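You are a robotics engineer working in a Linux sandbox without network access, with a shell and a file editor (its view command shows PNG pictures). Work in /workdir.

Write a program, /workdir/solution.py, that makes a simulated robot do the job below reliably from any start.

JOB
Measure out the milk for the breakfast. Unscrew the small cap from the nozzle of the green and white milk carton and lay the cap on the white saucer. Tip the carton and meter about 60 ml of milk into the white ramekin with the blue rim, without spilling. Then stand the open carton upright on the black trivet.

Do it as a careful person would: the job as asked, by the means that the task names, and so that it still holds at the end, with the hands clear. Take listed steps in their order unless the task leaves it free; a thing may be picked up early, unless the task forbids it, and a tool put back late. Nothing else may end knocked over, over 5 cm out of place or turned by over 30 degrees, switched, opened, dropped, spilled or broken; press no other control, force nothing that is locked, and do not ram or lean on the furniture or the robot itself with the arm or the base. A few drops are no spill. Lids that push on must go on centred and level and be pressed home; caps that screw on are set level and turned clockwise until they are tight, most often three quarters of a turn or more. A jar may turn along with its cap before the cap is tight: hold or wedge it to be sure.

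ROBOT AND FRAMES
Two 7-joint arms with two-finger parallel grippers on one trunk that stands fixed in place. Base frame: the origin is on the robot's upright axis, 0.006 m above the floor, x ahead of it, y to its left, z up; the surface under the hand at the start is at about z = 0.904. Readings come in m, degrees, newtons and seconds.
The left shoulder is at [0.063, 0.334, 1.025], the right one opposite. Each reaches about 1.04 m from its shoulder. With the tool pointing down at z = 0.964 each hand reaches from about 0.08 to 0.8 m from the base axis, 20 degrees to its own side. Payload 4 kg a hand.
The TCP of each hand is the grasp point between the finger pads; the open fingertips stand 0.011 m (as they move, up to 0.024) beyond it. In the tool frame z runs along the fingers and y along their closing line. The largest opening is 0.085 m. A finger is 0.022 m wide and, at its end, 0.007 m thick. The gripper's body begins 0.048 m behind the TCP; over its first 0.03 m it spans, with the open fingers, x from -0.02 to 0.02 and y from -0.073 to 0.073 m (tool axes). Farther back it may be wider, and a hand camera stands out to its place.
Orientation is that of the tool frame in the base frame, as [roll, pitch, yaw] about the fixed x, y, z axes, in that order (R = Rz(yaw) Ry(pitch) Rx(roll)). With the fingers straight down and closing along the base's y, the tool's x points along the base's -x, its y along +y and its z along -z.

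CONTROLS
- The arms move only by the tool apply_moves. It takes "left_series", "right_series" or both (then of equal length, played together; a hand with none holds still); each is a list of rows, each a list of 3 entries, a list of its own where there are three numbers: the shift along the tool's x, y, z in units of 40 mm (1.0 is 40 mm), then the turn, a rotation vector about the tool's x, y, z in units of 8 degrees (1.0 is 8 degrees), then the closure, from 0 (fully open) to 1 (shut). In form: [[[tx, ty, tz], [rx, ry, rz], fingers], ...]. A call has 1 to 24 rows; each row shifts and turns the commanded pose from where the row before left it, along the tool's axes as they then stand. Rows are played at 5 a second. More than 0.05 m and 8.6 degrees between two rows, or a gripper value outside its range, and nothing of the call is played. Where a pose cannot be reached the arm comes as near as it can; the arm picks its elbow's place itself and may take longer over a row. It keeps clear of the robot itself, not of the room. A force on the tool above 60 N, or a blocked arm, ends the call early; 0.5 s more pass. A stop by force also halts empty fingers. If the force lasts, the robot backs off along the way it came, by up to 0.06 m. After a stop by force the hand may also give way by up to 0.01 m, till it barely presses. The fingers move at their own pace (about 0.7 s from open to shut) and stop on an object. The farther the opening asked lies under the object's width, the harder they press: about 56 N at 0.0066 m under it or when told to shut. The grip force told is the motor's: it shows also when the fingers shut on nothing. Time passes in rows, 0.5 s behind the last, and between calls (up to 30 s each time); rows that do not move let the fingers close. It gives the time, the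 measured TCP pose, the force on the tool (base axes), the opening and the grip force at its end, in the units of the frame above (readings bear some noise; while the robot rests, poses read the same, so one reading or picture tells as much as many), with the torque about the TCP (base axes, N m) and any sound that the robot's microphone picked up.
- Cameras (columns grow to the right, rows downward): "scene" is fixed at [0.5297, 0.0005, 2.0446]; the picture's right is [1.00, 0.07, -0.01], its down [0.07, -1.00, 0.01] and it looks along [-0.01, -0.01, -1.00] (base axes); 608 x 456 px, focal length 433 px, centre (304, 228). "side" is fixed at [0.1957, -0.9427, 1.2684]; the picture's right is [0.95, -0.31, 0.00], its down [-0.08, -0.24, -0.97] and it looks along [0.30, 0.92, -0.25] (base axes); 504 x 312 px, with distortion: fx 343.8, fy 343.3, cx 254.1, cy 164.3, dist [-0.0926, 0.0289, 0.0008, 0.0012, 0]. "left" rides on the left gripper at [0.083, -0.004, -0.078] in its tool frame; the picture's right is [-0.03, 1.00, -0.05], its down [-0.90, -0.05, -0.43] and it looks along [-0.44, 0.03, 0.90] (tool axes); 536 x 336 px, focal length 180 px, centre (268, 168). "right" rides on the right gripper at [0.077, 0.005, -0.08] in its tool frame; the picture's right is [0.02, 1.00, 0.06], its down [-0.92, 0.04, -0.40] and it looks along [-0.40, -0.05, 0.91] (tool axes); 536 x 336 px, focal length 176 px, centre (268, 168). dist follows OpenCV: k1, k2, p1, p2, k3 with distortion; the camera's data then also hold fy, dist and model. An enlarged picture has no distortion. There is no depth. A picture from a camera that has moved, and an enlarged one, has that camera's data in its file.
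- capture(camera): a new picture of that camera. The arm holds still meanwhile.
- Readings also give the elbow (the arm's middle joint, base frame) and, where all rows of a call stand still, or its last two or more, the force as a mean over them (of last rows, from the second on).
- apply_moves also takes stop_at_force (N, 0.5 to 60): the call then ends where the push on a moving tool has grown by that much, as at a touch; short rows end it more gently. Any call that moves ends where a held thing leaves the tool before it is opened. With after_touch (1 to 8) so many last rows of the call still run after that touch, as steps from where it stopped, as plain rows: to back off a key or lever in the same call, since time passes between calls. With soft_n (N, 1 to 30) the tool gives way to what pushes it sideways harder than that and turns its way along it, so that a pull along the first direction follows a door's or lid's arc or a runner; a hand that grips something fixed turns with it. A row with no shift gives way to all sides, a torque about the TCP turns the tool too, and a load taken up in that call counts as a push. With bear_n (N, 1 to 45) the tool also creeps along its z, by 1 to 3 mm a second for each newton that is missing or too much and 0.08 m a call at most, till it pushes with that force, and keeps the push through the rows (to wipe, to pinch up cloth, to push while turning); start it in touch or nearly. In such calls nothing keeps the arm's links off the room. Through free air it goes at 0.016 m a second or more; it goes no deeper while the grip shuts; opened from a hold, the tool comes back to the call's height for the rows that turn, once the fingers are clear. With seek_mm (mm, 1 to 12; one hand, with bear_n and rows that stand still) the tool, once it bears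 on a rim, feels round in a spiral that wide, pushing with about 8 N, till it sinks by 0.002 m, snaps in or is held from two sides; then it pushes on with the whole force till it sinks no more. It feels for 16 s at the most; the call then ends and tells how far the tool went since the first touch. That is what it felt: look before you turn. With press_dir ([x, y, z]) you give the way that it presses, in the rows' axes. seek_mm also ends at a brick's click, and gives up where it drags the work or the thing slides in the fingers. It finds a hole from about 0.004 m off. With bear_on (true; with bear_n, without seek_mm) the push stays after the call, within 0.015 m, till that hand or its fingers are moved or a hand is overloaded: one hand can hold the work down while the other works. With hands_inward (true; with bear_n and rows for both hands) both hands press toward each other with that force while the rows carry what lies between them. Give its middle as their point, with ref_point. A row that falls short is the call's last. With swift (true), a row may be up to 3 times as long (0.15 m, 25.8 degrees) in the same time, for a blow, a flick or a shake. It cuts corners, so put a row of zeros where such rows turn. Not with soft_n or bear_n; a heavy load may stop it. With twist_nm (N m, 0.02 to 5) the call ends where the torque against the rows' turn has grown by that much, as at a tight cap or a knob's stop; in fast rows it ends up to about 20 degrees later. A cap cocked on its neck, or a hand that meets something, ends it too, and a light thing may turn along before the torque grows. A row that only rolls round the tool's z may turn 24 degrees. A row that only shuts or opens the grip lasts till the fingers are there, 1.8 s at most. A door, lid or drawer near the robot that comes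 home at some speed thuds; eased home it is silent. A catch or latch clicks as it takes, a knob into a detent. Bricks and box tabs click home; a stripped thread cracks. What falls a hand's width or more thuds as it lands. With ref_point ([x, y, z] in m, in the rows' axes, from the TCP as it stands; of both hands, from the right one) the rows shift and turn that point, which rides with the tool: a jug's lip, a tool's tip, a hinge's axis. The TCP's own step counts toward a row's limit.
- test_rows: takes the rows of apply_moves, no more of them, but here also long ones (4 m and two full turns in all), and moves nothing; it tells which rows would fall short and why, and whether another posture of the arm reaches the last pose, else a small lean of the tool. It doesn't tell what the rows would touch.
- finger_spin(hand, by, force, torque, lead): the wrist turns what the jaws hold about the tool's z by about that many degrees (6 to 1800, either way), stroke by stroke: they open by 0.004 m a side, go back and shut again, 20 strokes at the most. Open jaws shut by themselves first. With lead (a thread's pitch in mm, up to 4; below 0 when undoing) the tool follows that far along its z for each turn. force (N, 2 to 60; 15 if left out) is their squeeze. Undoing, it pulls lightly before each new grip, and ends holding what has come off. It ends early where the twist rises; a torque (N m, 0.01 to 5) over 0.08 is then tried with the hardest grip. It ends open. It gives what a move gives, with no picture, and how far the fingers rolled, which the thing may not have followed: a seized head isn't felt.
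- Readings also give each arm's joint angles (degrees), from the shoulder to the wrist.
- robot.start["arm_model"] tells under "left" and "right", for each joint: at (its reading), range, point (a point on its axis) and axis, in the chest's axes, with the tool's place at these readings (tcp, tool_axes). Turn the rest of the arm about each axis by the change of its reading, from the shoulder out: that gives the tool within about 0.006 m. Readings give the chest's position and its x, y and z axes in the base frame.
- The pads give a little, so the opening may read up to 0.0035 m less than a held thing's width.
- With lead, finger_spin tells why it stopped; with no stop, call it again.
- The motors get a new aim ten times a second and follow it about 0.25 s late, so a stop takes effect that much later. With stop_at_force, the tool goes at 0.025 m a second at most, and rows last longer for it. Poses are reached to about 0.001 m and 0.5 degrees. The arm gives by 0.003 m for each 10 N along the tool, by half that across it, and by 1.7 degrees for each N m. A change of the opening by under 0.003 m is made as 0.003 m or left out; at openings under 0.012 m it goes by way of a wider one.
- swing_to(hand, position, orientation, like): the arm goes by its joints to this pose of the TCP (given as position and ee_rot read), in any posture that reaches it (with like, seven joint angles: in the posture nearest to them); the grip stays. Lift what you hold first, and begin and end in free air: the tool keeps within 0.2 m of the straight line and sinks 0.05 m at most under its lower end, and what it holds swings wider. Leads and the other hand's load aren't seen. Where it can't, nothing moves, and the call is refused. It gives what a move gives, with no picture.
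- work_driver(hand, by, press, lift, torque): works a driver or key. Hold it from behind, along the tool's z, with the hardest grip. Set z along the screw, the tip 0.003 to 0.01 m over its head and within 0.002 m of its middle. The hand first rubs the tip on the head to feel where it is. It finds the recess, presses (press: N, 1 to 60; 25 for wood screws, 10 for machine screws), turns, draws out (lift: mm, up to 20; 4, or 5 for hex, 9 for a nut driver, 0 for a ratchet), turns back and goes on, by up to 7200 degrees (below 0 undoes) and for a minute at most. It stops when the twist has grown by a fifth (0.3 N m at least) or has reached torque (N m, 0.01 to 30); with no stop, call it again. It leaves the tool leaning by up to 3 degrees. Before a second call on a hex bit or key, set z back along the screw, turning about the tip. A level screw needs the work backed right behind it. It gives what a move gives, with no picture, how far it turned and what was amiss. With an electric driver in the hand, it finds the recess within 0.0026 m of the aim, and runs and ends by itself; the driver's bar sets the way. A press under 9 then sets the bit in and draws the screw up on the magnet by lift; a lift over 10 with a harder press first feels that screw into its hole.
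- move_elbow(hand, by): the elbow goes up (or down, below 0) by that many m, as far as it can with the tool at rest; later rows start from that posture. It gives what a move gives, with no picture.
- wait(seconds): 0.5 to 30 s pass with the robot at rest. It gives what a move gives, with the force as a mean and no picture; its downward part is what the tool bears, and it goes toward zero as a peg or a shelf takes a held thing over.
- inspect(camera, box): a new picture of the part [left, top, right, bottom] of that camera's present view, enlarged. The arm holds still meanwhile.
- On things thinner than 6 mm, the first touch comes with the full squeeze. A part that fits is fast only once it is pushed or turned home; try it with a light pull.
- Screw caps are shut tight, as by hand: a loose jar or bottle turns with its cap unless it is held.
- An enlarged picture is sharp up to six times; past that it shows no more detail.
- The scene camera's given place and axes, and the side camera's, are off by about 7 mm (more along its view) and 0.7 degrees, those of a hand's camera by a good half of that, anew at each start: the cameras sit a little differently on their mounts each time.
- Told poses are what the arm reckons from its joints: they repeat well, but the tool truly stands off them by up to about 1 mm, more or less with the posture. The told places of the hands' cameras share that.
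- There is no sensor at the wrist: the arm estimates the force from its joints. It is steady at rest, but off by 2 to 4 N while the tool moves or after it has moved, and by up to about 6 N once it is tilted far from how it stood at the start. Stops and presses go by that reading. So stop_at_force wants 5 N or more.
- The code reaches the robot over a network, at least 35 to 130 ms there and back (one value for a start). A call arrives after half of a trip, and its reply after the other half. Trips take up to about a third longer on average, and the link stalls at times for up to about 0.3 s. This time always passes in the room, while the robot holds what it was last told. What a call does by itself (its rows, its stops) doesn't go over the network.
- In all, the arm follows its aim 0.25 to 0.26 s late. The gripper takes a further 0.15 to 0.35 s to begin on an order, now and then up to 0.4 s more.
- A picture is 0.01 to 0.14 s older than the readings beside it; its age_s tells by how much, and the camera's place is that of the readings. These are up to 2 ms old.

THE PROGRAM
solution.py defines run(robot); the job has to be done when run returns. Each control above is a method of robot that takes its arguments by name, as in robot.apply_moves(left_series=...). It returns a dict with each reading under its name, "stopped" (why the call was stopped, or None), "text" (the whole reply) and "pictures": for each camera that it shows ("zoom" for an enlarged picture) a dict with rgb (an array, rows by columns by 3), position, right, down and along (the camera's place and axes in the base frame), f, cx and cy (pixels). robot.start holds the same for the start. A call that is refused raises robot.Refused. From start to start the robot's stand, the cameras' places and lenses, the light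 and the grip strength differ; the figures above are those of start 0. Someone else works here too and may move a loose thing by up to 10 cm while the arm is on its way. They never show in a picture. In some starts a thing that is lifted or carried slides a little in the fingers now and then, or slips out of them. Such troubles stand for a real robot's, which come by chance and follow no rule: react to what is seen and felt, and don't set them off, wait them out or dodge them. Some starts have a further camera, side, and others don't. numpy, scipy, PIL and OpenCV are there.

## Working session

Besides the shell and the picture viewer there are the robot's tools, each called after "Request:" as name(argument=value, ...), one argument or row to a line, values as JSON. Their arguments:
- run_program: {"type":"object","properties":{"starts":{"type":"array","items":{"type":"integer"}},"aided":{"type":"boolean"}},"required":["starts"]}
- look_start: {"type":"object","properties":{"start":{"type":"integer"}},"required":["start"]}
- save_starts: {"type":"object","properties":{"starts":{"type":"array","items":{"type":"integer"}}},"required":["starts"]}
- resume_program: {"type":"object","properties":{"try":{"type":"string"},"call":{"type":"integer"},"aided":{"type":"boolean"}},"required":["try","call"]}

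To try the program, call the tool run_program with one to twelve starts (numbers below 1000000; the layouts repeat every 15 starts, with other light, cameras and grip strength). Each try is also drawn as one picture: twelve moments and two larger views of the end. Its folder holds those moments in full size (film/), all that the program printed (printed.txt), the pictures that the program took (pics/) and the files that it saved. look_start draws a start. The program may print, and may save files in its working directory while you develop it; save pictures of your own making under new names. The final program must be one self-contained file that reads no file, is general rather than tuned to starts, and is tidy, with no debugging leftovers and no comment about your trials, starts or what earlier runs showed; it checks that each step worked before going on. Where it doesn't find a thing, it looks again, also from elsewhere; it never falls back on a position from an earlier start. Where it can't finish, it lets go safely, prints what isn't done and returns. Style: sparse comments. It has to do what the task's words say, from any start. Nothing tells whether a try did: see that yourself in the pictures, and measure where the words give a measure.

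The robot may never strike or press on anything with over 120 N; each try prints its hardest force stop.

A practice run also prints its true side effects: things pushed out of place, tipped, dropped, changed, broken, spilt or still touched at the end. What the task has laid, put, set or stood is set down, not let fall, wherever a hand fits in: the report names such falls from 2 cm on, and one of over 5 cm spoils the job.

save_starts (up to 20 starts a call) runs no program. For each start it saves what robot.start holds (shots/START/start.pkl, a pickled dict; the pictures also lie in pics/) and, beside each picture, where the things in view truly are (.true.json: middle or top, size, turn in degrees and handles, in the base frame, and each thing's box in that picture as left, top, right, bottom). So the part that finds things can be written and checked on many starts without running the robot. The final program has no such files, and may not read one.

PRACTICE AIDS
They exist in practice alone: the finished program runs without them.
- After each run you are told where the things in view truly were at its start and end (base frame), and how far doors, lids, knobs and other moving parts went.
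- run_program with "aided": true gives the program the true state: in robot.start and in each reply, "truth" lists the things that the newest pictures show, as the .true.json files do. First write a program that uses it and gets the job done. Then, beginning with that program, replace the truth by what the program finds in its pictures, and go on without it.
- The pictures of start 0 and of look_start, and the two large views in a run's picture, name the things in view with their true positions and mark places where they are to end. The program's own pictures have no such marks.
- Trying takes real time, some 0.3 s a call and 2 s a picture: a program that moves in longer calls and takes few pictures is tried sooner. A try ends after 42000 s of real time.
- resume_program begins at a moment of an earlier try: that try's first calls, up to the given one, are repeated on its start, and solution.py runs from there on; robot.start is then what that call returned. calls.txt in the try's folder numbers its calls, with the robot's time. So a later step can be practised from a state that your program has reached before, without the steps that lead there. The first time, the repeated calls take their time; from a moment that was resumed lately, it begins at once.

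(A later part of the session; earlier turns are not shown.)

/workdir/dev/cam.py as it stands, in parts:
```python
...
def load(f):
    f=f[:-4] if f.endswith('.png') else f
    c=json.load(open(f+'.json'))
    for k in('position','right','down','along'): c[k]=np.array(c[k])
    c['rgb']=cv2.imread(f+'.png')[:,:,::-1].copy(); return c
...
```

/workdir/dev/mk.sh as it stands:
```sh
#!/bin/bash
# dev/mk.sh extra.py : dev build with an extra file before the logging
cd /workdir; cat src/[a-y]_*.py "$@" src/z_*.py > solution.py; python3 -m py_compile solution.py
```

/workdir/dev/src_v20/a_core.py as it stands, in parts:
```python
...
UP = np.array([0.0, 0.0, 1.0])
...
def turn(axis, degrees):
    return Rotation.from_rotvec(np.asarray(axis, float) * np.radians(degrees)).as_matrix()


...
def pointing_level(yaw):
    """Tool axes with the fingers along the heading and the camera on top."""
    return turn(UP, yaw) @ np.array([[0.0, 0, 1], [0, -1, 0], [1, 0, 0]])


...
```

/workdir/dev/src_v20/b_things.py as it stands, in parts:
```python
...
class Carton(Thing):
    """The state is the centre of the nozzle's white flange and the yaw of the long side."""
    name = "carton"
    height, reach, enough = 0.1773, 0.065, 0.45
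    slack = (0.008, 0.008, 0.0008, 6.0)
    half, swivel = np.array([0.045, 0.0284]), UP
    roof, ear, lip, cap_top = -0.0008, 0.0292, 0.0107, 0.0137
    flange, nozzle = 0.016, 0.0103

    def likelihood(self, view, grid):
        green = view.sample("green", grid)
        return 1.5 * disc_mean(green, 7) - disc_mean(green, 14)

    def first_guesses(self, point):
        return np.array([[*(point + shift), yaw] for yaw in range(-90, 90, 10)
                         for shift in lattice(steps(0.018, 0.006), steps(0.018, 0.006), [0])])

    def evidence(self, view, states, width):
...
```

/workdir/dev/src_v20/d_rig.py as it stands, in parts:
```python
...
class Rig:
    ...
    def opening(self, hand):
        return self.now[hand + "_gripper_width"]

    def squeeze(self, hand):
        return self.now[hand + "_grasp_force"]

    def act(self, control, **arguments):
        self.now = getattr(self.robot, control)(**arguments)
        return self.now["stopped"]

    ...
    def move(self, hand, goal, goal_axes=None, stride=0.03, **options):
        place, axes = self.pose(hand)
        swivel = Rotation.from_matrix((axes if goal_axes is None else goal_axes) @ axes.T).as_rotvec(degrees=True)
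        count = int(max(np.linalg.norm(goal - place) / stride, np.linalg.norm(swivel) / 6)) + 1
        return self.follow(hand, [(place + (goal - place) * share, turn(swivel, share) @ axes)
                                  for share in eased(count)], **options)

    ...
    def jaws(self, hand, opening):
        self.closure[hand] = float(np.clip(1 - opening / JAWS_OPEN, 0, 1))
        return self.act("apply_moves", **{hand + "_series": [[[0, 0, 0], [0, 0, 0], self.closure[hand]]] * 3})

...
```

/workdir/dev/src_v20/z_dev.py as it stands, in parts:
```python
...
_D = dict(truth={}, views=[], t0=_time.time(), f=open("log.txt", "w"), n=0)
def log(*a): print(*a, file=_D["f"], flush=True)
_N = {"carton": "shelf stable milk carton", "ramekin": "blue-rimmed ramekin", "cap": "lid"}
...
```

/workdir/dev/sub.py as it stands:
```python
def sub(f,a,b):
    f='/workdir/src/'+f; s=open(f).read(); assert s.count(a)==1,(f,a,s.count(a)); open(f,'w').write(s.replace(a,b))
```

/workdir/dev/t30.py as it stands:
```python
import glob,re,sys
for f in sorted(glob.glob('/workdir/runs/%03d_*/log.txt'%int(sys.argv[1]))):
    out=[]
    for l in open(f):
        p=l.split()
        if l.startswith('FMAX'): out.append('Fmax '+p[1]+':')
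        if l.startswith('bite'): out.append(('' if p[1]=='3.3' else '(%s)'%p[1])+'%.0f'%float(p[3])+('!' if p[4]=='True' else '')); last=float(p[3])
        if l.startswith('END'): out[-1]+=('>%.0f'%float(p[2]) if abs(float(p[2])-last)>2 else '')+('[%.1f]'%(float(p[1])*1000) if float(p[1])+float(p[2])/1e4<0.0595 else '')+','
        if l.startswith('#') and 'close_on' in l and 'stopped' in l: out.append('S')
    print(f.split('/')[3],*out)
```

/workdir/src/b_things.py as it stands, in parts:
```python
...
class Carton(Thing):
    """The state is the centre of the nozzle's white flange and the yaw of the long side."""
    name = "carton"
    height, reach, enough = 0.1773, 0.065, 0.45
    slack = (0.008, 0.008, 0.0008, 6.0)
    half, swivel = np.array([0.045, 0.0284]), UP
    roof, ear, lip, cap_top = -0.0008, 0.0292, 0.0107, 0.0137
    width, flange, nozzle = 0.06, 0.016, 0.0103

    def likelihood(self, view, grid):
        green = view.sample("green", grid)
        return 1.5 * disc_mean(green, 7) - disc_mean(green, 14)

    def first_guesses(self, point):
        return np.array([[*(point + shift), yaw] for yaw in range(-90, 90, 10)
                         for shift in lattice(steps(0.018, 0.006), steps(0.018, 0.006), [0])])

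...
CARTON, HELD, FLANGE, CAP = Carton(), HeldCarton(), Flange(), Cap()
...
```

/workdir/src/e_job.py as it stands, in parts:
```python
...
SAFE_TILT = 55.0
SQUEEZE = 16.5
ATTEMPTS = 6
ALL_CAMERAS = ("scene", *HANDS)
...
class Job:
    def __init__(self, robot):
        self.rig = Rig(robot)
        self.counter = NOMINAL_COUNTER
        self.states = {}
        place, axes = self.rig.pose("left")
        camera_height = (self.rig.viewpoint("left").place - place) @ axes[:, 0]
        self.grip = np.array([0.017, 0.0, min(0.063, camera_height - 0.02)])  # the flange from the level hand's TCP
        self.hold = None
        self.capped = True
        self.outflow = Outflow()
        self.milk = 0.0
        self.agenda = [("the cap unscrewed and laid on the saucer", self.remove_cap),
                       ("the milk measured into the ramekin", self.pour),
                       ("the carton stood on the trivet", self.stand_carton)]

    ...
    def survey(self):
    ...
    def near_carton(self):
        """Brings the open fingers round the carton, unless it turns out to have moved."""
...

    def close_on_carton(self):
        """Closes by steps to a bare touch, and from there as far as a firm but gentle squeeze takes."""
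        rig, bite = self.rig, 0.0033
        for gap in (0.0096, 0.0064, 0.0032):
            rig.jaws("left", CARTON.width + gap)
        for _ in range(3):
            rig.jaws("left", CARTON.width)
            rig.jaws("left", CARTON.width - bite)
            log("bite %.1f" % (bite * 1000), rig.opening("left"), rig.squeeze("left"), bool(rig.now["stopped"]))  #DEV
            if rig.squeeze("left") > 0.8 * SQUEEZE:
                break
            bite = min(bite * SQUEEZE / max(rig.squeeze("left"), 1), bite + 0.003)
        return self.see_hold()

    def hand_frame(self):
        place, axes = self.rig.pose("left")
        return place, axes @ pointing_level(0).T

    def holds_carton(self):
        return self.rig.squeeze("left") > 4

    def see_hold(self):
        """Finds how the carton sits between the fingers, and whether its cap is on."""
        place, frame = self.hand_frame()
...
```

```bash
cd /workdir && python3 - <<'E'
import numpy as np
for s in (17,35,21,36):
    R=np.load(f'runs/019_start{s}/res.npy'); print(s)
    for c in np.unique(R[:,4])[::-1]:
        r=R[R[:,4]==c]
        if c<0.0592: print('  %.1f:'%(c*1000),*['%.1f/%.0f%s'%(x[17]*1000,x[18],'!' if x[15]+x[19] else '')+('<%.0f'%x[14] if abs(x[14]-x[18])>3 else '') for x in r],end=' ;')
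    print()
E
grep -h "side effects" runs/019_*/*.txt runs/020_*/*.txt 2>/dev/null | cut -c1-200; ls runs/019_start17
```

```text
17
  59.0: 59.8/4 59.5/6 59.8/3 59.8/5 ;  58.8: 59.5/7 59.5/6 59.5/7 59.5/7 ;  58.5: 59.5/7 59.5/7 59.5/6 59.5/7 ;  58.2: 59.2/5! 59.2/7 59.2/9 59.2/6 ;  58.0: 59.2/6 58.8/7 58.8/7 59.2/8 ;  57.7: 59.2/6 59.2/8 59.2/7 58.4/0!<42 ;  57.5: 57.0/0 57.0/0 57.0/0 57.7/1 ;  57.2: 57.7/0 57.7/1 57.7/0 57.7/0 ;  57.0: 57.7/0 57.7/1 57.7/0 57.7/1 ;  56.7: 56.7/0 56.7/0 56.7/0 56.7/0 ;  56.5: 56.7/1 56.7/0 56.7/0 56.7/0 ;  56.2: 56.7/0 56.7/0 56.7/0 57.0/1 ;  56.0: 56.0/1 56.0/0 56.0/0 56.0/0 ;  55.7: 56.0/0 56.3/1 56.3/0 56.3/0 ;  55.5: 55.6/2 55.6/2 56.0/1 56.0/0 ;  55.2: 55.6/4 55.6/1 55.6/1 56.0/1 ;  55.0: 55.6/3 55.6/1 55.6/0 55.3/4 ;
35
  59.0: 60.0/8 59.7/7 60.0/4 60.0/5 ;  58.8: 59.7/7 59.7/8 59.7/8 59.7/8 ;  58.5: 59.7/9 59.7/8 59.7/8 59.7/9 ;  58.2: 59.7/10! 59.7/12 58.8/1!<41 58.8/1 ;  58.0: 58.8/0 58.5/5 58.5/2 58.8/1 ;  57.7: 58.5/5 58.5/2 58.5/5 58.5/2 ;  57.5: 58.5/6 58.0/7 58.5/4 58.5/5 ;  57.2: 58.0/7 58.0/7 58.0/7 58.5/4 ;  57.0: 58.5/19 58.0/7 58.0/8 58.0/8 ;  56.7: 58.0/8 58.0/9 58.0/8 58.0/8 ;  56.5: 66.5/0!<63 57.1/2 57.1/1 57.1/5 ;  56.2: 57.1/3 56.8/6 57.1/2 56.8/6 ;  56.0: 56.8/8 56.8/8 57.1/3 56.8/6 ;  55.7: 56.8/7 56.8/8 56.8/8 56.8/7 ;  55.5: 56.8/8 56.8/8 56.8/8 56.8/8 ;  55.2: 56.4/8!<58 55.9/8 55.9/8 55.9/9 ;  55.0: 55.9/7 55.9/9 55.9/8 55.9/8 ;
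21
  59.0: 59.9/3 59.6/7 59.9/3 59.6/6 ;  58.8: 59.6/7 59.6/8 59.6/9 58.8/13 ;  58.5: 59.6/6 59.2/8 58.1/0!<37 58.5/0 ;  58.2: 58.1/0 58.1/0 58.1/0 58.1/0 ;  58.0: 58.1/0 58.1/0 58.1/0 58.1/0 ;  57.7: 58.1/0 58.1/0 57.7/0 58.1/0 ;  57.5: 58.1/0 58.1/0 58.1/0 58.1/0 ;  57.2: 58.1/0 58.1/0 58.1/0 57.3/0 ;  57.0: 57.3/0 57.3/0 57.3/0 57.0/0 ;  56.7: 57.3/0 57.3/0 57.0/0 57.3/0 ;  56.5: 57.3/0 57.3/0 57.3/0 57.3/0 ;  56.2: 56.2/0 56.2/1 56.2/0 55.9/0 ;  56.0: 56.2/1 56.2/0 56.2/1 56.2/1 ;  55.7: 56.2/0 56.2/0 56.2/0 56.2/0 ;  55.5: 55.5/1 55.5/1 55.5/0 55.5/0 ;  55.2: 55.5/0 55.5/0 55.5/0 55.5/0 ;  55.0: 55.1/3 55.5/2 55.5/1 55.5/1 ;
36
  59.0: 59.5/4 58.8/12 60.0/3 59.5/6 ;  58.8: 59.5/6 58.8/12 59.5/7 58.3/13 ;  58.5: 59.2/6 59.2/7 58.8/13 59.5/7 ;  58.2: 59.2/7 59.2/7 59.2/8 59.2/8 ;  58.0: 58.8/12 59.2/10 59.2/9 58.8/0!<44 ;  57.7: 57.6/0 57.6/0 57.6/0 57.6/0 ;  57.5: 57.6/0 57.6/0 57.6/0 57.6/0 ;  57.2: 57.6/0 57.6/0 57.6/0 57.6/0 ;  57.0: 57.6/0 57.6/0 57.6/0 57.6/0 ;  56.7: 56.9/0 56.9/0 56.9/0 56.9/0 ;  56.5: 56.9/0 56.9/1 56.9/0 56.9/0 ;  56.2: 56.9/0 56.9/0 56.9/0 56.9/1 ;  56.0: 55.9/0 55.9/0 55.9/0 55.9/0 ;  55.7: 55.9/0 55.9/0 55.9/1 55.9/0 ;  55.5: 55.9/0 55.9/0 55.9/0 55.9/0 ;  55.2: 55.2/1 55.2/0 55.2/0 55.2/0 ;  55.0: 55.2/0 55.2/1 55.6/0 55.6/1 ;
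calls.txt
film
film.png
log.txt
pics
printed.txt
res.npy
solution.py
views.pkl
```

```bash
cd /workdir && python3 - <<'E'
import sys,re; sys.path.insert(0,'dev')
from sub import sub
s=open('src/e_job.py').read()
old=s[s.index('    def close_on_carton(self):'):s.index('    def hand_frame(self):')]
sub('e_job.py',old,'''    def close_on_carton(self):
        """Closes by steps to a bare touch, and from there as far as a firm but gentle squeeze takes."""
        rig, width, bite = self.rig, self.carton_width, 0.0043
        for _ in range(8):
            for gap in (0.0096, 0.0064, 0.0032, 0):
                rig.jaws("left", width + gap)
            if width < self.carton_width and rig.squeeze("left") < 0.8:
                width -= 0.001
                continue
            rig.jaws("left", width - bite)
            rig.act("wait", seconds=0.5)
            log("bite %.1f" % ((0.06 - width + bite) * 1000), rig.opening("left"), rig.squeeze("left"), False)  #DEV
            unloaded = rig.opening("left") + rig.squeeze("left") / CARTON.stiffness
            if rig.squeeze("left") > 0.8 * SQUEEZE:
                self.carton_width = min(width, unloaded)
                break
            if unloaded < width - 0.001:
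                width = unloaded
            else:
                bite = min(bite * SQUEEZE / max(rig.squeeze("left"), 1), 0.009)
        return self.see_hold()

''')
sub('e_job.py','SQUEEZE = 16.5\n','SQUEEZE = 17.0\n')
sub('e_job.py','        self.hold = None\n        self.capped','        self.carton_width = CARTON.width\n        self.hold = None\n        self.capped')
sub('b_things.py','    width, flange, nozzle = 0.06, 0.016, 0.0103\n','    flange, nozzle = 0.016, 0.0103\n    width, stiffness = 0.06, 10000.0\n')
E
cat > dev/x_crush2.py <<'E'


def run(robot):
    warnings.simplefilter("ignore")
    job = Job(robot); rig = job.rig
    job.survey(); job.near_carton(); rng = np.random.default_rng(); see = job.see_hold; job.see_hold = lambda: True
    for k in range(12):
        t = _D["truth"][_N["carton"]]; x, y, z, a = rng.uniform(0.015, 0.020), rng.uniform(-.0015, .0015), job.grip[2], rng.uniform(-1, 1)
        flange = np.r_[t["centre"][:2], t["foot_top_z"][0] + 0.1773]
        rig.move("left", flange - turn(UP, t["yaw"] + a) @ (x, y, z), pointing_level(t["yaw"] + a), stride=0.02)
        job.close_on_carton(); log("END", rig.opening("left"), rig.squeeze("left"))
        if k % 4 == 3 or job.carton_width < 0.056: see()
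        rig.jaws("left", 0.074)
        if job.carton_width < 0.056: break
E
sed -i "s/p\[1\]=='3.3'/p[1]=='4.3'/" dev/t30.py; dev/mk.sh dev/x_crush2.py
```

```text
(no output)
```

Request:
run_program(
  starts=[21,36,6,35,17,51,66],
  aided=true,
)

```text
start 21: the program ran to its end; ended at 194 s after 135 calls; force stops 0; side effects: the hand isn't clear of milk; picture: runs/022_start21/film.png
truly, at the start (base frame, m): shelf stable milk carton middle [0.536, -0.166, 1.002], turned 5.0 degrees; blue-rimmed ramekin middle [0.586, 0.25, 0.94], turned 42.0 degrees; trivet middle [0.716, -0.057, 0.917], turned 23.0 degrees; lid middle [0.536, -0.166, 1.094], turned 5.0 degrees; sifter lid middle [0.33, 0.226, 0.958], turned -18.0 degrees; breakfast bowl middle [0.36, -0.006, 0.942], turned 5.0 degrees; spoon middle [0.388, -0.136, 0.917], turned 23.0 degrees; cinnamon shaker middle [0.33, 0.226, 0.932], turned -18.0 degrees; quarter-cup measure middle [0.477, 0.077, 0.92], turned 149.0 degrees; half-cup measure middle [0.462, 0.199, 0.925], turned -139.0 degrees; small plastic cup middle [0.542, 0.149, 0.927], turned -37.0 degrees; eggshell middle [0.37, 0.308, 0.922], turned -38.0 degrees; saucer middle [0.481, -0.327, 0.918], turned 10.0 degrees; glass measuring jug middle [0.284, 0.401, 0.956], turned -16.0 degrees; eggshell middle [0.503, 0.354, 0.93], turned 3.0 degrees; dish soap pump middle [0.658, -0.414, 1.067], slid to -0.0 (shut 0.0, open 0.013)
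truly, at the end (base frame, m): shelf stable milk carton middle [0.538, -0.168, 1.002], turned 4.0 degrees; blue-rimmed ramekin middle [0.586, 0.25, 0.94], turned 42.0 degrees; trivet middle [0.716, -0.057, 0.917], turned 23.0 degrees; lid middle [0.538, -0.168, 1.094], turned 4.0 degrees; spoon middle [0.388, -0.136, 0.917], turned 23.0 degrees; saucer middle [0.481, -0.327, 0.918], turned 10.0 degrees; breakfast bowl middle [0.36, -0.006, 0.942], turned 5.0 degrees; quarter-cup measure middle [0.477, 0.077, 0.92], turned 149.0 degrees; dish soap pump middle [0.658, -0.414, 1.067], slid to -0.0 (shut 0.0, open 0.013); dish soap middle [0.651, -0.421, 0.977], turned -135.0 degrees; small plastic cup middle [0.542, 0.149, 0.927], turned -37.0 degrees; cane syrup bottle flip lid middle [0.887, -0.242, 1.071], turned to -0.0 degrees (shut 0.0, open 150.0); cane syrup bottle middle [0.887, -0.242, 0.988], turned -179.0 degrees; half-cup measure middle [0.462, 0.199, 0.925], turned -139.0 degrees; sifter lid middle [0.33, 0.226, 0.958], turned -18.0 degrees
truly, parts that move: dish soap pump slides from 0 (shut) to 13 (open) mm: -0 at the start, -0 to -0 on the way, -0 at the end; cane syrup bottle flip lid turns from 0 (shut) to 150 (open) degrees: -0 at the start, -0 to -0 on the way, -0 at the end
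real 226 s, 31 pictures

start 36: the program ran to its end; ended at 85 s after 66 calls; force stops 0; side effects: milk broken; the hand isn't clear of milk; picture: runs/022_start36/film.png
truly, at the start (base frame, m): shelf stable milk carton middle [0.535, -0.166, 1.002], turned 5.0 degrees; blue-rimmed ramekin middle [0.586, 0.25, 0.94], turned 42.0 degrees; trivet middle [0.716, -0.057, 0.917], turned 23.0 degrees; lid middle [0.535, -0.166, 1.094], turned 5.0 degrees; sifter lid middle [0.33, 0.226, 0.958], turned -18.0 degrees; cinnamon shaker middle [0.33, 0.226, 0.932], turned -18.0 degrees; breakfast bowl middle [0.36, -0.007, 0.942], turned 5.0 degrees; half-cup measure middle [0.462, 0.199, 0.925], turned -139.0 degrees; quarter-cup measure middle [0.477, 0.076, 0.92], turned 149.0 degrees; small plastic cup middle [0.542, 0.149, 0.927], turned -37.0 degrees; eggshell middle [0.37, 0.308, 0.922], turned -38.0 degrees; spoon middle [0.388, -0.136, 0.917], turned 23.0 degrees; glass measuring jug middle [0.284, 0.401, 0.956], turned -16.0 degrees; saucer middle [0.481, -0.327, 0.918], turned 10.0 degrees; eggshell middle [0.503, 0.353, 0.93], turned 3.0 degrees; dish soap pump middle [0.658, -0.414, 1.067], slid to -0.0 (shut 0.0, open 0.013)
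truly, at the end (base frame, m): shelf stable milk carton middle [0.537, -0.166, 1.002], turned 5.0 degrees; blue-rimmed ramekin middle [0.586, 0.25, 0.94], turned 42.0 degrees; trivet middle [0.716, -0.057, 0.917], turned 23.0 degrees; lid middle [0.537, -0.166, 1.094], turned 5.0 degrees; spoon middle [0.388, -0.136, 0.917], turned 23.0 degrees; saucer middle [0.481, -0.327, 0.918], turned 10.0 degrees; breakfast bowl middle [0.36, -0.007, 0.942], turned 5.0 degrees; quarter-cup measure middle [0.477, 0.076, 0.92], turned 149.0 degrees; dish soap pump middle [0.658, -0.414, 1.067], slid to -0.0 (shut 0.0, open 0.013); dish soap middle [0.651, -0.421, 0.977], turned -135.0 degrees; small plastic cup middle [0.542, 0.149, 0.927], turned -37.0 degrees; cane syrup bottle flip lid middle [0.887, -0.242, 1.071], turned to -0.0 degrees (shut 0.0, open 150.0); cane syrup bottle middle [0.887, -0.243, 0.988], turned -179.0 degrees; half-cup measure middle [0.462, 0.199, 0.925], turned -139.0 degrees; sifter lid middle [0.33, 0.226, 0.958], turned -18.0 degrees; cinnamon shaker middle [0.33, 0.226, 0.932], turned -18.0 degrees
truly, parts that move: dish soap pump slides from 0 (shut) to 13 (open) mm: -0 at the start, -0 to -0 on the way, -0 at the end; cane syrup bottle flip lid turns from 0 (shut) to 150 (open) degrees: -0 at the start, -0 to -0 on the way, -0 at the end
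real 99 s, 28 pictures

start 6: the program ran to its end; ended at 167 s after 135 calls; force stops 0; side effects: the hand isn't clear of milk; picture: runs/022_start6/film.png
truly, at the start (base frame, m): shelf stable milk carton middle [0.536, -0.166, 1.002], turned 5.0 degrees; blue-rimmed ramekin middle [0.586, 0.25, 0.94], turned 42.0 degrees; trivet middle [0.716, -0.057, 0.917], turned 23.0 degrees; sifter lid middle [0.33, 0.226, 0.958], turned -18.0 degrees; breakfast bowl middle [0.36, -0.006, 0.942], turned 5.0 degrees; cinnamon shaker middle [0.33, 0.226, 0.932], turned -18.0 degrees; quarter-cup measure middle [0.477, 0.077, 0.92], turned 149.0 degrees; half-cup measure middle [0.462, 0.199, 0.925], turned -139.0 degrees; lid middle [0.536, -0.166, 1.094], turned 5.0 degrees; small plastic cup middle [0.542, 0.149, 0.927], turned -37.0 degrees; eggshell middle [0.37, 0.308, 0.922], turned -38.0 degrees; spoon middle [0.388, -0.136, 0.917], turned 23.0 degrees; glass measuring jug middle [0.284, 0.401, 0.956], turned -16.0 degrees; eggshell middle [0.503, 0.354, 0.93], turned 3.0 degrees; kitchen scale middle [0.449, -0.842, 0.917], turned -65.0 degrees; dish soap pump middle [0.658, -0.414, 1.067], slid to -0.0 (shut 0.0, open 0.013)
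truly, at the end (base frame, m): shelf stable milk carton middle [0.539, -0.165, 1.002], turned 4.0 degrees; blue-rimmed ramekin middle [0.586, 0.25, 0.94], turned 42.0 degrees; trivet middle [0.716, -0.057, 0.917], turned 23.0 degrees; lid middle [0.539, -0.165, 1.094], turned 4.0 degrees; spoon middle [0.388, -0.136, 0.917], turned 23.0 degrees; saucer middle [0.481, -0.327, 0.918], turned 10.0 degrees; breakfast bowl middle [0.36, -0.006, 0.942], turned 5.0 degrees; quarter-cup measure middle [0.477, 0.077, 0.92], turned 149.0 degrees; dish soap pump middle [0.658, -0.414, 1.067], slid to -0.0 (shut 0.0, open 0.013); dish soap middle [0.651, -0.421, 0.977], turned -135.0 degrees; small plastic cup middle [0.542, 0.149, 0.927], turned -37.0 degrees; cane syrup bottle middle [0.887, -0.242, 0.988], turned -179.0 degrees; cane syrup bottle flip lid middle [0.887, -0.242, 1.071], turned to -0.0 degrees (shut 0.0, open 150.0); half-cup measure middle [0.462, 0.199, 0.925], turned -139.0 degrees; sifter lid middle [0.33, 0.226, 0.958], turned -18.0 degrees; cinnamon shaker middle [0.33, 0.226, 0.932], turned -18.0 degrees
truly, parts that move: dish soap pump slides from 0 (shut) to 13 (open) mm: -0 at the start, -0 to -0 on the way, -0 at the end; cane syrup bottle flip lid turns from 0 (shut) to 150 (open) degrees: -0 at the start, -0 to -0 on the way, -0 at the end
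real 195 s, 31 pictures

start 35: the program ran to its end; ended at 202 s after 140 calls; force stops 0; side effects: the hand isn't clear of milk; picture: runs/022_start35/film.png
truly, at the start (base frame, m): shelf stable milk carton middle [0.569, -0.214, 1.002], turned -1.0 degrees; blue-rimmed ramekin middle [0.667, 0.188, 0.94], turned 29.0 degrees; trivet middle [0.753, -0.11, 0.917], turned -12.0 degrees; lid middle [0.569, -0.214, 1.094], turned -1.0 degrees; breakfast bowl middle [0.412, -0.036, 0.942], turned -1.0 degrees; sifter lid middle [0.373, 0.218, 0.958], turned 35.0 degrees; spoon middle [0.41, -0.205, 0.917], turned 44.0 degrees; cinnamon shaker middle [0.373, 0.218, 0.932], turned 35.0 degrees; quarter-cup measure middle [0.537, 0.034, 0.92], turned 143.0 degrees; half-cup measure middle [0.536, 0.157, 0.925], turned -145.0 degrees; eggshell middle [0.468, 0.258, 0.921], turned 18.0 degrees; small plastic cup middle [0.607, 0.078, 0.927], turned -13.0 degrees; saucer middle [0.493, -0.407, 0.918], turned -3.0 degrees; glass measuring jug middle [0.379, 0.362, 0.956], turned 44.0 degrees; eggshell middle [0.545, 0.309, 0.931], turned -3.0 degrees
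truly, at the end (base frame, m): shelf stable milk carton middle [0.567, -0.193, 1.002], turned 6.0 degrees; blue-rimmed ramekin middle [0.667, 0.188, 0.94], turned 29.0 degrees; trivet middle [0.753, -0.11, 0.917], turned -12.0 degrees; lid middle [0.567, -0.193, 1.094], turned 6.0 degrees; spoon middle [0.41, -0.205, 0.917], turned 44.0 degrees; breakfast bowl middle [0.412, -0.036, 0.942], turned -1.0 degrees; quarter-cup measure middle [0.537, 0.034, 0.92], turned 143.0 degrees; saucer middle [0.493, -0.407, 0.918], turned -3.0 degrees; cane syrup bottle flip lid middle [0.583, -0.594, 1.072], turned to -0.0 degrees (shut 0.0, open 150.0); small plastic cup middle [0.607, 0.078, 0.927], turned -13.0 degrees; cane syrup bottle middle [0.582, -0.594, 0.988], turned 130.0 degrees; bag of trail mix middle [0.872, -0.338, 1.003], turned 84.0 degrees; half-cup measure middle [0.536, 0.157, 0.925], turned -145.0 degrees; apple middle [0.704, -0.592, 0.94], turned -22.0 degrees
truly, parts that move: cane syrup bottle flip lid turns from 0 (shut) to 150 (open) degrees: -0 at the start, -0 to -0 on the way, -0 at the end; dish soap pump slides from 0 (shut) to 13 (open) mm: -0 at the start, -0 to -0 on the way, -0 at the end
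real 219 s, 36 pictures

start 17: the program ran to its end; ended at 174 s after 140 calls; force stops 0; side effects: the hand isn't clear of milk; picture: runs/022_start17/film.png
truly, at the start (base frame, m): shelf stable milk carton middle [0.528, -0.227, 1.004], turned -5.0 degrees; blue-rimmed ramekin middle [0.658, 0.186, 0.941], turned 10.0 degrees; trivet middle [0.469, -0.401, 0.919], turned 5.0 degrees; lid middle [0.528, -0.227, 1.096], turned -5.0 degrees; sifter lid middle [0.342, 0.127, 0.96], turned 29.0 degrees; quarter-cup measure middle [0.51, 0.022, 0.922], turned 140.0 degrees; breakfast bowl middle [0.381, -0.041, 0.944], turned -5.0 degrees; small plastic cup middle [0.566, 0.067, 0.928], turned -17.0 degrees; spoon middle [0.385, -0.174, 0.918], turned 23.0 degrees; half-cup measure middle [0.515, 0.145, 0.926], turned -148.0 degrees; cinnamon shaker middle [0.342, 0.127, 0.933], turned 29.0 degrees; eggshell middle [0.498, 0.236, 0.923], turned -35.0 degrees; eggshell middle [0.533, 0.296, 0.931], turned -6.0 degrees; glass measuring jug middle [0.355, 0.363, 0.957], turned 61.0 degrees; saucer middle [0.736, -0.158, 0.92], turned 0.0 degrees
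truly, at the end (base frame, m): shelf stable milk carton middle [0.531, -0.228, 1.004], turned -5.0 degrees; blue-rimmed ramekin middle [0.658, 0.186, 0.941], turned 10.0 degrees; trivet middle [0.469, -0.401, 0.919], turned 5.0 degrees; lid middle [0.531, -0.228, 1.096], turned -5.0 degrees; spoon middle [0.385, -0.174, 0.918], turned 23.0 degrees; breakfast bowl middle [0.381, -0.041, 0.944], turned -5.0 degrees; quarter-cup measure middle [0.51, 0.022, 0.922], turned 140.0 degrees; saucer middle [0.736, -0.158, 0.92], turned 0.0 degrees; small plastic cup middle [0.566, 0.067, 0.928], turned -17.0 degrees; sifter lid middle [0.342, 0.127, 0.96], turned 29.0 degrees; half-cup measure middle [0.515, 0.145, 0.926], turned -148.0 degrees; apple middle [0.624, -0.649, 0.941], turned 42.0 degrees; cinnamon shaker middle [0.342, 0.127, 0.933], turned 29.0 degrees
real 199 s, 36 pictures

start 51: the program ran to its end; ended at 175 s after 135 calls; force stops 0; side effects: the hand isn't clear of milk; picture: runs/022_start51/film.png
truly, at the start (base frame, m): shelf stable milk carton middle [0.535, -0.166, 1.002], turned 5.0 degrees; blue-rimmed ramekin middle [0.586, 0.25, 0.94], turned 42.0 degrees; trivet middle [0.716, -0.057, 0.917], turned 23.0 degrees; lid middle [0.535, -0.166, 1.094], turned 5.0 degrees; sifter lid middle [0.33, 0.226, 0.958], turned -18.0 degrees; spoon middle [0.388, -0.136, 0.917], turned 23.0 degrees; breakfast bowl middle [0.36, -0.007, 0.942], turned 5.0 degrees; cinnamon shaker middle [0.33, 0.226, 0.932], turned -18.0 degrees; quarter-cup measure middle [0.477, 0.076, 0.92], turned 149.0 degrees; half-cup measure middle [0.462, 0.199, 0.925], turned -139.0 degrees; small plastic cup middle [0.542, 0.149, 0.927],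 turned -37.0 degrees; saucer middle [0.481, -0.327, 0.918], turned 10.0 degrees; eggshell middle [0.37, 0.308, 0.922], turned -38.0 degrees; glass measuring jug middle [0.284, 0.401, 0.956], turned -16.0 degrees; eggshell middle [0.503, 0.353, 0.93], turned 3.0 degrees; dish soap pump middle [0.658, -0.414, 1.067], slid to -0.0 (shut 0.0, open 0.013)
truly, at the end (base frame, m): shelf stable milk carton middle [0.538, -0.168, 1.002], turned 5.0 degrees; blue-rimmed ramekin middle [0.586, 0.25, 0.94], turned 42.0 degrees; trivet middle [0.716, -0.057, 0.917], turned 23.0 degrees; lid middle [0.538, -0.168, 1.094], turned 5.0 degrees; spoon middle [0.388, -0.136, 0.917], turned 23.0 degrees; saucer middle [0.481, -0.327, 0.918], turned 10.0 degrees; breakfast bowl middle [0.36, -0.007, 0.942], turned 5.0 degrees; quarter-cup measure middle [0.477, 0.076, 0.92], turned 149.0 degrees; dish soap pump middle [0.658, -0.414, 1.067], slid to -0.0 (shut 0.0, open 0.013); dish soap middle [0.651, -0.421, 0.977], turned -135.0 degrees; small plastic cup middle [0.542, 0.149, 0.927], turned -37.0 degrees; cane syrup bottle middle [0.887, -0.243, 0.988], turned -179.0 degrees; cane syrup bottle flip lid middle [0.887, -0.242, 1.071], turned to -0.0 degrees (shut 0.0, open 150.0); half-cup measure middle [0.462, 0.199, 0.925], turned -139.0 degrees; sifter lid middle [0.33, 0.226, 0.958], turned -18.0 degrees; cinnamon shaker middle [0.33, 0.226, 0.932], turned -18.0 degrees
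truly, parts that move: dish soap pump slides from 0 (shut) to 13 (open) mm: -0 at the start, -0 to -0 on the way, -0 at the end; cane syrup bottle flip lid turns from 0 (shut) to 150 (open) degrees: -0 at the start, -0 to -0 on the way, -0 at the end
real 199 s, 31 pictures

start 66: the program ran to its end; ended at 180 s after 135 calls; force stops 0; side effects: the hand isn't clear of milk; picture: runs/022_start66/film.png
truly, at the start (base frame, m): shelf stable milk carton middle [0.535, -0.166, 1.002], turned 5.0 degrees; blue-rimmed ramekin middle [0.586, 0.25, 0.94], turned 42.0 degrees; trivet middle [0.716, -0.057, 0.917], turned 23.0 degrees; lid middle [0.535, -0.166, 1.094], turned 5.0 degrees; sifter lid middle [0.33, 0.226, 0.958], turned -18.0 degrees; cinnamon shaker middle [0.33, 0.226, 0.932], turned -18.0 degrees; spoon middle [0.388, -0.136, 0.917], turned 23.0 degrees; breakfast bowl middle [0.36, -0.007, 0.942], turned 5.0 degrees; half-cup measure middle [0.462, 0.199, 0.925], turned -139.0 degrees; quarter-cup measure middle [0.477, 0.076, 0.92], turned 149.0 degrees; eggshell middle [0.37, 0.308, 0.922], turned -38.0 degrees; small plastic cup middle [0.542, 0.149, 0.927], turned -37.0 degrees; saucer middle [0.481, -0.327, 0.918], turned 10.0 degrees; glass measuring jug middle [0.284, 0.401, 0.956], turned -16.0 degrees; eggshell middle [0.503, 0.353, 0.93], turned 3.0 degrees; dish soap pump middle [0.658, -0.414, 1.067], slid to -0.0 (shut 0.0, open 0.013)
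truly, at the end (base frame, m): shelf stable milk carton middle [0.546, -0.187, 1.002], turned -3.0 degrees; blue-rimmed ramekin middle [0.586, 0.25, 0.94], turned 42.0 degrees; trivet middle [0.716, -0.057, 0.917], turned 23.0 degrees; lid middle [0.546, -0.187, 1.094], turned -3.0 degrees; spoon middle [0.388, -0.136, 0.917], turned 23.0 degrees; saucer middle [0.481, -0.327, 0.918], turned 10.0 degrees; breakfast bowl middle [0.36, -0.007, 0.942], turned 5.0 degrees; dish soap pump middle [0.658, -0.414, 1.067], slid to -0.0 (shut 0.0, open 0.013); quarter-cup measure middle [0.477, 0.076, 0.92], turned 149.0 degrees; dish soap middle [0.651, -0.421, 0.977], turned -135.0 degrees; small plastic cup middle [0.542, 0.149, 0.927], turned -37.0 degrees; cane syrup bottle middle [0.887, -0.243, 0.988], turned -179.0 degrees; cane syrup bottle flip lid middle [0.887, -0.242, 1.071], turned to -0.0 degrees (shut 0.0, open 150.0); half-cup measure middle [0.462, 0.199, 0.925], turned -139.0 degrees; apple middle [0.79, -0.537, 0.941], turned -29.0 degrees
truly, parts that move: dish soap pump slides from 0 (shut) to 13 (open) mm: -0 at the start, -0 to -0 on the way, -0 at the end; cane syrup bottle flip lid turns from 0 (shut) to 150 (open) degrees: -0 at the start, -0 to -0 on the way, -0 at the end
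real 215 s, 31 pictures
```

```bash
cd /workdir && python3 dev/t30.py 22; grep "close_on_carton\|^hold" runs/022_start36/log.txt | sed 's/\[[^]]*\] F/F/; s/\[[ 0-9-]*\]//' | cut -c1-150
```

```text
022_start17 26, 28, 27, 28, 28, 28, 27, 27, 28, 28, 27, 27,
022_start21 15[57.3], (5.5)26, (5.5)25[57.0], (5.5)21[56.2], (6.0)25[55.9], (6.0)25[56.2], (6.0)26[55.9], (6.0)25[56.2], (6.0)25[55.9], (6.0)25[55.9], (6.0)25[55.9], (6.0)25[55.5],
022_start35 33, 30, 32, 34, 32, 32, 26, 31, 32, 32, 35, 30,
022_start36 S 0 (12.4)20[49.6],
022_start51 20, 20, 17, 16, 16, 21, 20, 19, 19, 20, 19, 20,
022_start6 20, 22, 23, 22, 22, 23, 22, 23, 23, 21, 23, 23,
022_start66 26, 25, 24, 24, 25, 29, 31, 29, 25, 29, 25, 28,
#37 close_on_carton l t48.3 (1s) F [-1.2, 2.3, -1.5] w 0.0703 0.2 
#38 close_on_carton l t49.5 (1s) F [-1.2, 2.3, -1.7] w 0.0665 0.0 
#39 close_on_carton l t50.6 (1s) F [-1.2, 2.5, -1.6] w 0.0631 0.1 
#40 close_on_carton l t51.8 (1s) F [-1.3, 2.0, -1.3] w 0.0604 0.5 
#41 close_on_carton l t54.3 (4s) F [-1.4, 4.1, -0.9] w 0.0559 0.1  heard: crack stopped in row 3 (left hand): the held thing left the tool; the comman
#42 close_on_carton l t55.4 (1s) F [-1.5, 4.1, -0.9] w 0.0559 0.1 
#43 close_on_carton l t56.9 (1s) F [-1.4, 4.1, -0.9] w 0.066 0.0 
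#44 close_on_carton l t58.1 (1s) F [-1.4, 4.0, -0.9] w 0.0628 0.1 
#45 close_on_carton l t59.3 (1s) F [-1.4, 4.1, -0.9] w 0.0588 0.0 
#46 close_on_carton l t60.4 (1s) F [-1.5, 3.9, -0.7] w 0.0559 0.1 
#47 close_on_carton l t61.8 (1s) F [-1.5, 4.1, -0.7] w 0.0648 0.1 
#48 close_on_carton l t63.0 (1s) F [-1.6, 3.9, -0.9] w 0.0619 0.0 
#49 close_on_carton l t64.1 (1s) F [-1.7, 4.0, -0.9] w 0.058 0.1 
#50 close_on_carton l t65.3 (1s) F [-1.4, 4.1, -0.9] w 0.0548 0.1 
#51 close_on_carton l t66.7 (1s) F [-1.5, 3.9, -0.9] w 0.064 0.1 
#52 close_on_carton l t67.9 (1s) F [-1.4, 3.9, -1.0] w 0.0607 0.0 
#53 close_on_carton l t69.0 (1s) F [-1.5, 4.0, -0.9] w 0.0569 0.0 
#54 close_on_carton l t70.2 (2s) F [-1.8, 3.5, -0.9] w 0.054 0.0 
#55 close_on_carton l t71.6 (1s) F [-1.8, 4.1, -1.0] w 0.0628 0.1 
#56 close_on_carton l t72.7 (1s) F [-1.7, 3.9, -0.9] w 0.06 0.0 
#57 close_on_carton l t73.9 (1s) F [-1.7, 4.0, -0.9] w 0.0559 0.1 
#58 close_on_carton l t75.1 (1s) F [-1.8, 3.0, -1.0] w 0.0532 0.5 
#59 close_on_carton l t76.7 (2s) F [-1.8, 3.7, -1.4] w 0.0619 0.1 
#60 close_on_carton l t77.8 (1s) F [-1.7, 3.7, -1.2] w 0.058 0.0 
#61 close_on_carton l t79.5 (2s) F [-1.6, 3.7, -1.4] w 0.0552 0.0 
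#62 close_on_carton l t80.7 (2s) F [-2.0, 3.4, -1.7] w 0.0524 3.2 
#63 close_on_carton l t82.2 (3s) F [-2.0, 3.6, -1.9] w 0.0496 19.1 
#64 close_on_carton l t83.3 (2s) F [-1.7, 3.6, -2.1] w 0.0496 19.6 
hold [0.0396 0.0001 0.0514 0.5544] q 0.63 true [ 0.0206 -0.0003  0.0545] tilt 0
```

```bash
cd /workdir && cat > dev/x_crush3.py <<'E'


def run(robot):
    warnings.simplefilter("ignore")
    job = Job(robot); rig = job.rig
    def J(o):
        s = rig.jaws("left", o / 1000); return "%.1f:%.1f/%.0f%s" % (o, rig.opening("left") * 1000, rig.squeeze("left"), "!" if s else "")
    for d in (0.4, 0.8, 1.2, 1.6, 2.0, 2.4, 2.8):
        print("free", d, J(75), J(70), J(70 - d), J(70 - d), J(70 - 2 * d), J(70 - 3 * d))
    job.survey(); job.near_carton()
    for cmd in (59.2, 59.2, 58.9, 58.9, 58.6, 58.6, 58.6, 58.3, 58.3, 58.3, 58.0, 58.0, 58.0):
        J(66.4); J(63.2); print(J(60.0), J(cmd), J(cmd))
E
dev/mk.sh dev/x_crush3.py
```

```text
(no output)
```

Request:
run_program(
  starts=[36,35],
  aided=true,
)

```text
start 36: the program ran to its end; ended at 182 s after 143 calls; force stops 0; side effects: milk broken; the hand isn't clear of milk; picture: runs/023_start36/film.png
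truly, at the start (base frame, m): shelf stable milk carton middle [0.535, -0.166, 1.002], turned 5.0 degrees; blue-rimmed ramekin middle [0.586, 0.25, 0.94], turned 42.0 degrees; trivet middle [0.716, -0.057, 0.917], turned 23.0 degrees; lid middle [0.535, -0.166, 1.094], turned 5.0 degrees; sifter lid middle [0.33, 0.226, 0.958], turned -18.0 degrees; cinnamon shaker middle [0.33, 0.226, 0.932], turned -18.0 degrees; breakfast bowl middle [0.36, -0.007, 0.942], turned 5.0 degrees; half-cup measure middle [0.462, 0.199, 0.925], turned -139.0 degrees; quarter-cup measure middle [0.477, 0.076, 0.92], turned 149.0 degrees; small plastic cup middle [0.542, 0.149, 0.927], turned -37.0 degrees; eggshell middle [0.37, 0.308, 0.922], turned -38.0 degrees; spoon middle [0.388, -0.136, 0.917], turned 23.0 degrees; glass measuring jug middle [0.284, 0.401, 0.956], turned -16.0 degrees; saucer middle [0.481, -0.327, 0.918], turned 10.0 degrees; eggshell middle [0.503, 0.353, 0.93], turned 3.0 degrees; dish soap pump middle [0.658, -0.414, 1.067], slid to -0.0 (shut 0.0, open 0.013)
truly, at the end (base frame, m): shelf stable milk carton middle [0.537, -0.167, 1.002], turned 4.0 degrees; blue-rimmed ramekin middle [0.586, 0.25, 0.94], turned 42.0 degrees; trivet middle [0.716, -0.057, 0.917], turned 23.0 degrees; lid middle [0.537, -0.167, 1.094], turned 4.0 degrees; spoon middle [0.388, -0.136, 0.917], turned 23.0 degrees; saucer middle [0.481, -0.327, 0.918], turned 10.0 degrees; breakfast bowl middle [0.36, -0.007, 0.942], turned 5.0 degrees; quarter-cup measure middle [0.477, 0.076, 0.92], turned 149.0 degrees; dish soap pump middle [0.658, -0.414, 1.067], slid to -0.0 (shut 0.0, open 0.013); dish soap middle [0.651, -0.421, 0.977], turned -135.0 degrees; small plastic cup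 middle [0.542, 0.149, 0.927], turned -37.0 degrees; cane syrup bottle flip lid middle [0.887, -0.242, 1.071], turned to -0.0 degrees (shut 0.0, open 150.0); cane syrup bottle middle [0.887, -0.243, 0.988], turned -179.0 degrees; half-cup measure middle [0.462, 0.199, 0.925], turned -139.0 degrees; sifter lid middle [0.33, 0.226, 0.958], turned -18.0 degrees; cinnamon shaker middle [0.33, 0.226, 0.932], turned -18.0 degrees
truly, parts that move: dish soap pump slides from 0 (shut) to 13 (open) mm: -0 at the start, -0 to -0 on the way, -0 at the end; cane syrup bottle flip lid turns from 0 (shut) to 150 (open) degrees: -0 at the start, -0 to -0 on the way, -0 at the end
free 0.4 75.0:75.1/0 70.0:70.3/0 69.6:70.3/0 69.6:70.3/0 69.2:70.3/0 68.8:70.3/0
free 0.8 75.0:75.1/0 70.0:70.3/0 69.2:70.3/0 69.2:70.3/0 68.4:70.3/0 67.6:67.2/0
free 1.2 75.0:75.1/0 70.0:70.3/0 68.8:70.3/0 68.8:70.3/0 67.6:67.2/0 66.4:67.2/0
free 1.6 75.0:75.1/0 70.0:70.3/0 68.4:70.3/0 68.4:70.3/0 66.8:67.2/0 65.2:64.3/0
free 2.0 75.0:75.1/0 70.0:70.3/0 68.0:67.2/0 68.0:67.2/0 66.0:67.2/0 64.0:64.3/0
free 2.4 75.0:75.1/0 70.0:70.3/0 67.6:67.2/0 67.6:67.2/0 65.2:64.3/0 62.8:64.3/0
free 2.8 75.0:75.1/0 70.0:70.3/0 67.2:67.2/0 67.2:67.2/0 64.4:64.3/0 61.6:61.2/0
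60.0:60.4/0 59.2:60.4/0 59.2:60.4/0
60.0:60.4/0 59.2:60.4/1 59.2:60.4/0
60.0:60.4/0 58.9:60.4/0 58.9:60.4/0
60.0:60.4/0 58.9:60.4/0 58.9:60.4/0
60.0:60.4/0 58.6:60.4/0 58.6:60.4/0
60.0:60.4/0 58.6:60.4/0 58.6:60.4/0
60.0:60.4/0 58.6:60.4/0 58.6:60.4/0
60.0:60.4/0 58.3:58.8/10 58.3:58.8/10
60.0:60.7/0 58.3:58.8/9 58.3:58.8/10
60.0:60.0/2 58.3:59.2/0! 58.3:59.2/0
60.0:60.0/0 58.0:57.1/0 58.0:57.1/0
60.0:60.0/0 58.0:57.1/0 58.0:57.1/0
60.0:60.0/0 58.0:57.1/0 58.0:57.1/0
real 148 s, 28 pictures

start 35: the program ran to its end; ended at 224 s after 156 calls; force stops 0; side effects: milk is still touched; picture: runs/023_start35/film.png
truly, at the start (base frame, m): shelf stable milk carton middle [0.569, -0.214, 1.002], turned -1.0 degrees; blue-rimmed ramekin middle [0.667, 0.188, 0.94], turned 29.0 degrees; trivet middle [0.753, -0.11, 0.917], turned -12.0 degrees; lid middle [0.569, -0.214, 1.094], turned -1.0 degrees; breakfast bowl middle [0.412, -0.036, 0.942], turned -1.0 degrees; sifter lid middle [0.373, 0.218, 0.958], turned 35.0 degrees; spoon middle [0.41, -0.205, 0.917], turned 44.0 degrees; cinnamon shaker middle [0.373, 0.218, 0.932], turned 35.0 degrees; quarter-cup measure middle [0.537, 0.034, 0.92], turned 143.0 degrees; half-cup measure middle [0.536, 0.157, 0.925], turned -145.0 degrees; eggshell middle [0.468, 0.258, 0.921], turned 18.0 degrees; small plastic cup middle [0.607, 0.078, 0.927], turned -13.0 degrees; saucer middle [0.493, -0.407, 0.918], turned -3.0 degrees; glass measuring jug middle [0.379, 0.362, 0.956], turned 44.0 degrees; eggshell middle [0.545, 0.309, 0.931], turned -3.0 degrees
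truly, at the end (base frame, m): shelf stable milk carton middle [0.572, -0.215, 1.002], turned -1.0 degrees; blue-rimmed ramekin middle [0.667, 0.188, 0.94], turned 29.0 degrees; trivet middle [0.753, -0.11, 0.917], turned -12.0 degrees; lid middle [0.572, -0.215, 1.094], turned -1.0 degrees; spoon middle [0.41, -0.205, 0.917], turned 44.0 degrees; saucer middle [0.493, -0.407, 0.918], turned -3.0 degrees; breakfast bowl middle [0.412, -0.036, 0.942], turned -1.0 degrees; quarter-cup measure middle [0.537, 0.034, 0.92], turned 143.0 degrees; cane syrup bottle flip lid middle [0.583, -0.594, 1.072], turned to -0.0 degrees (shut 0.0, open 150.0); small plastic cup middle [0.607, 0.078, 0.927], turned -13.0 degrees; cane syrup bottle middle [0.582, -0.594, 0.988], turned 130.0 degrees; bag of trail mix middle [0.872, -0.338, 1.003], turned 84.0 degrees; half-cup measure middle [0.536, 0.157, 0.925], turned -145.0 degrees; apple middle [0.704, -0.592, 0.94], turned -22.0 degrees
truly, parts that move: cane syrup bottle flip lid turns from 0 (shut) to 150 (open) degrees: -0 at the start, -0 to -0 on the way, -0 at the end; dish soap pump slides from 0 (shut) to 13 (open) mm: -0 at the start, -0 to -0 on the way, -0 at the end
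free 0.4 75.0:75.1/0 70.0:70.4/0 69.6:70.4/0 69.6:70.4/0 69.2:70.4/0 68.8:70.4/0
free 0.8 75.0:75.1/0 70.0:70.4/0 69.2:70.4/0 69.2:70.4/0 68.4:70.4/0 67.6:67.2/0
free 1.2 75.0:75.1/0 70.0:70.4/0 68.8:70.4/0 68.8:70.4/0 67.6:67.2/0 66.4:67.2/0
free 1.6 75.0:75.1/0 70.0:70.4/0 68.4:70.4/0 68.4:70.4/0 66.8:67.2/0 65.2:64.4/0
free 2.0 75.0:75.1/0 70.0:70.4/0 68.0:67.2/0 68.0:67.2/0 66.0:67.2/0 64.0:64.4/0
free 2.4 75.0:75.1/0 70.0:70.4/0 67.6:67.2/0 67.6:67.2/0 65.2:64.4/0 62.8:64.4/0
free 2.8 75.0:75.1/0 70.0:70.4/0 67.2:67.2/0 67.2:67.2/0 64.4:64.4/0 61.6:61.2/0
60.0:60.4/0 59.2:60.4/0 59.2:60.4/0
60.0:60.4/0 59.2:60.4/0 59.2:60.4/0
60.0:60.4/0 58.9:60.4/0 58.9:60.4/0
60.0:60.4/0 58.9:60.4/0 58.9:60.4/0
60.0:60.4/0 58.6:60.4/0 58.6:60.4/0
60.0:60.4/0 58.6:60.4/0 58.6:60.4/0
60.0:60.4/0 58.6:60.4/0 58.6:60.4/0
60.0:60.4/0 58.3:58.5/44! 58.3:59.7/10
60.0:60.4/0 58.3:60.0/5! 58.3:60.0/8!
60.0:60.4/0 58.3:59.2/13 58.3:59.2/13
60.0:60.4/1 58.0:59.2/14 58.0:59.2/14
60.0:60.0/1 58.0:59.2/15 58.0:59.2/15
60.0:60.0/2 58.0:59.2/14 58.0:59.2/15
real 181 s, 41 pictures
```

```bash
cd /workdir && cat > dev/x_crush3.py <<'E'


def run(robot):
    warnings.simplefilter("ignore")
    job = Job(robot); rig = job.rig
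    def J(o):
        t = rig.now["time"]; s = rig.jaws("left", o / 1000); return "%.1f:%.1f/%.0f%s%s(%.1fs)" % (o, rig.opening("left") * 1000, rig.squeeze("left"), "!" if s else "", " CRACK" if "crack" in rig.now["text"] else "", rig.now["time"] - t)
    job.survey(); job.near_carton(); c = 60.3
    for k in range(24):
        J(c + 6); a = J(c + 2); b = J(c - 4.3); print(a, b, J(c - 4.3))
        if "CRACK" in b or rig.squeeze("left") < 1: break
        u = rig.opening("left") * 1000 + rig.squeeze("left") / 9
        if u < c - 0.8: c = u
E
dev/mk.sh dev/x_crush3.py; grep -n "crack" runs/*/log.txt | sed 's/\[[^]]*\] F/F/; s/\[[ 0-9-]*\]//' | cut -c1-150
```

```text
runs/013_start25/log.txt:541:#397 close_on_carton l t486.3 (3s) F [0.6, 1.6, -2.6] w 0.0617 1.5  heard: crack stopped in row 3 (left hand): the held t
runs/015_start12/log.txt:41:#54 j l t71.8 (2s) F [0.0, 1.4, 1.3] w 0.0528 33.6  heard: crack
runs/015_start25/log.txt:31:#44 j l t49.6 (2s) F [1.3, 1.1, -5.0] w 0.0651 0.1  heard: crack stopped in row 3 (left hand): the held thing left the too
runs/019_start17/log.txt:266:#279 run l t354.7 (2s) F [-0.4, -2.1, 2.5] w 0.0542 42.2  heard: crack
runs/019_start35/log.txt:503:#502 run l t683.0 (1s) F [-6.2, -3.1, -0.3] w 0.0564 7.5  heard: crack stopped in row 2 (left hand): the held thing left 
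runs/019_start36/log.txt:237:#250 run l t320.1 (1s) F [-1.4, 3.2, -0.8] w 0.0588 0.2  heard: crack stopped in row 2 (left hand): the held thing left t
runs/020_start20/log.txt:38:#51 close l t59.5 (2s) F [-2.3, 0.4, 2.5] w 0.054 43.9  heard: crack
runs/020_start21/log.txt:78:#91 close l t145.6 (1s) F [-0.2, 1.1, 2.7] w 0.0555 0.0  heard: crack stopped in row 2 (left hand): the held thing left th
runs/020_start35/log.txt:235:#232 close l t370.0 (7s) F [-5.2, -4.9, -0.5] w 0.0665 1.6  heard: crack
runs/020_start36/log.txt:38:#51 close l t69.3 (5s) F [0.2, 3.6, -1.5] w 0.058 0.2  heard: crack
runs/021_start21/log.txt:85:#85 close_on_carton l t135.3 (2s) F [-2.0, 0.8, 2.3] w 0.0514 42.1  heard: crack
runs/021_start36/log.txt:113:#107 close_on_carton l t138.2 (4s) F [-1.3, 3.6, -1.8] w 0.0528 37.1  heard: crack
runs/022_start36/log.txt:28:#41 close_on_carton l t54.3 (4s) F [-1.4, 4.1, -0.9] w 0.0559 0.1  heard: crack stopped in row 3 (left hand): the held thi
runs/023_start36/log.txt:114:#127 J l t162.1 (2s) F [-1.4, 3.4, -1.3] w 0.0592 0.0  heard: crack stopped in row 3 (left hand): the held thing left the
```

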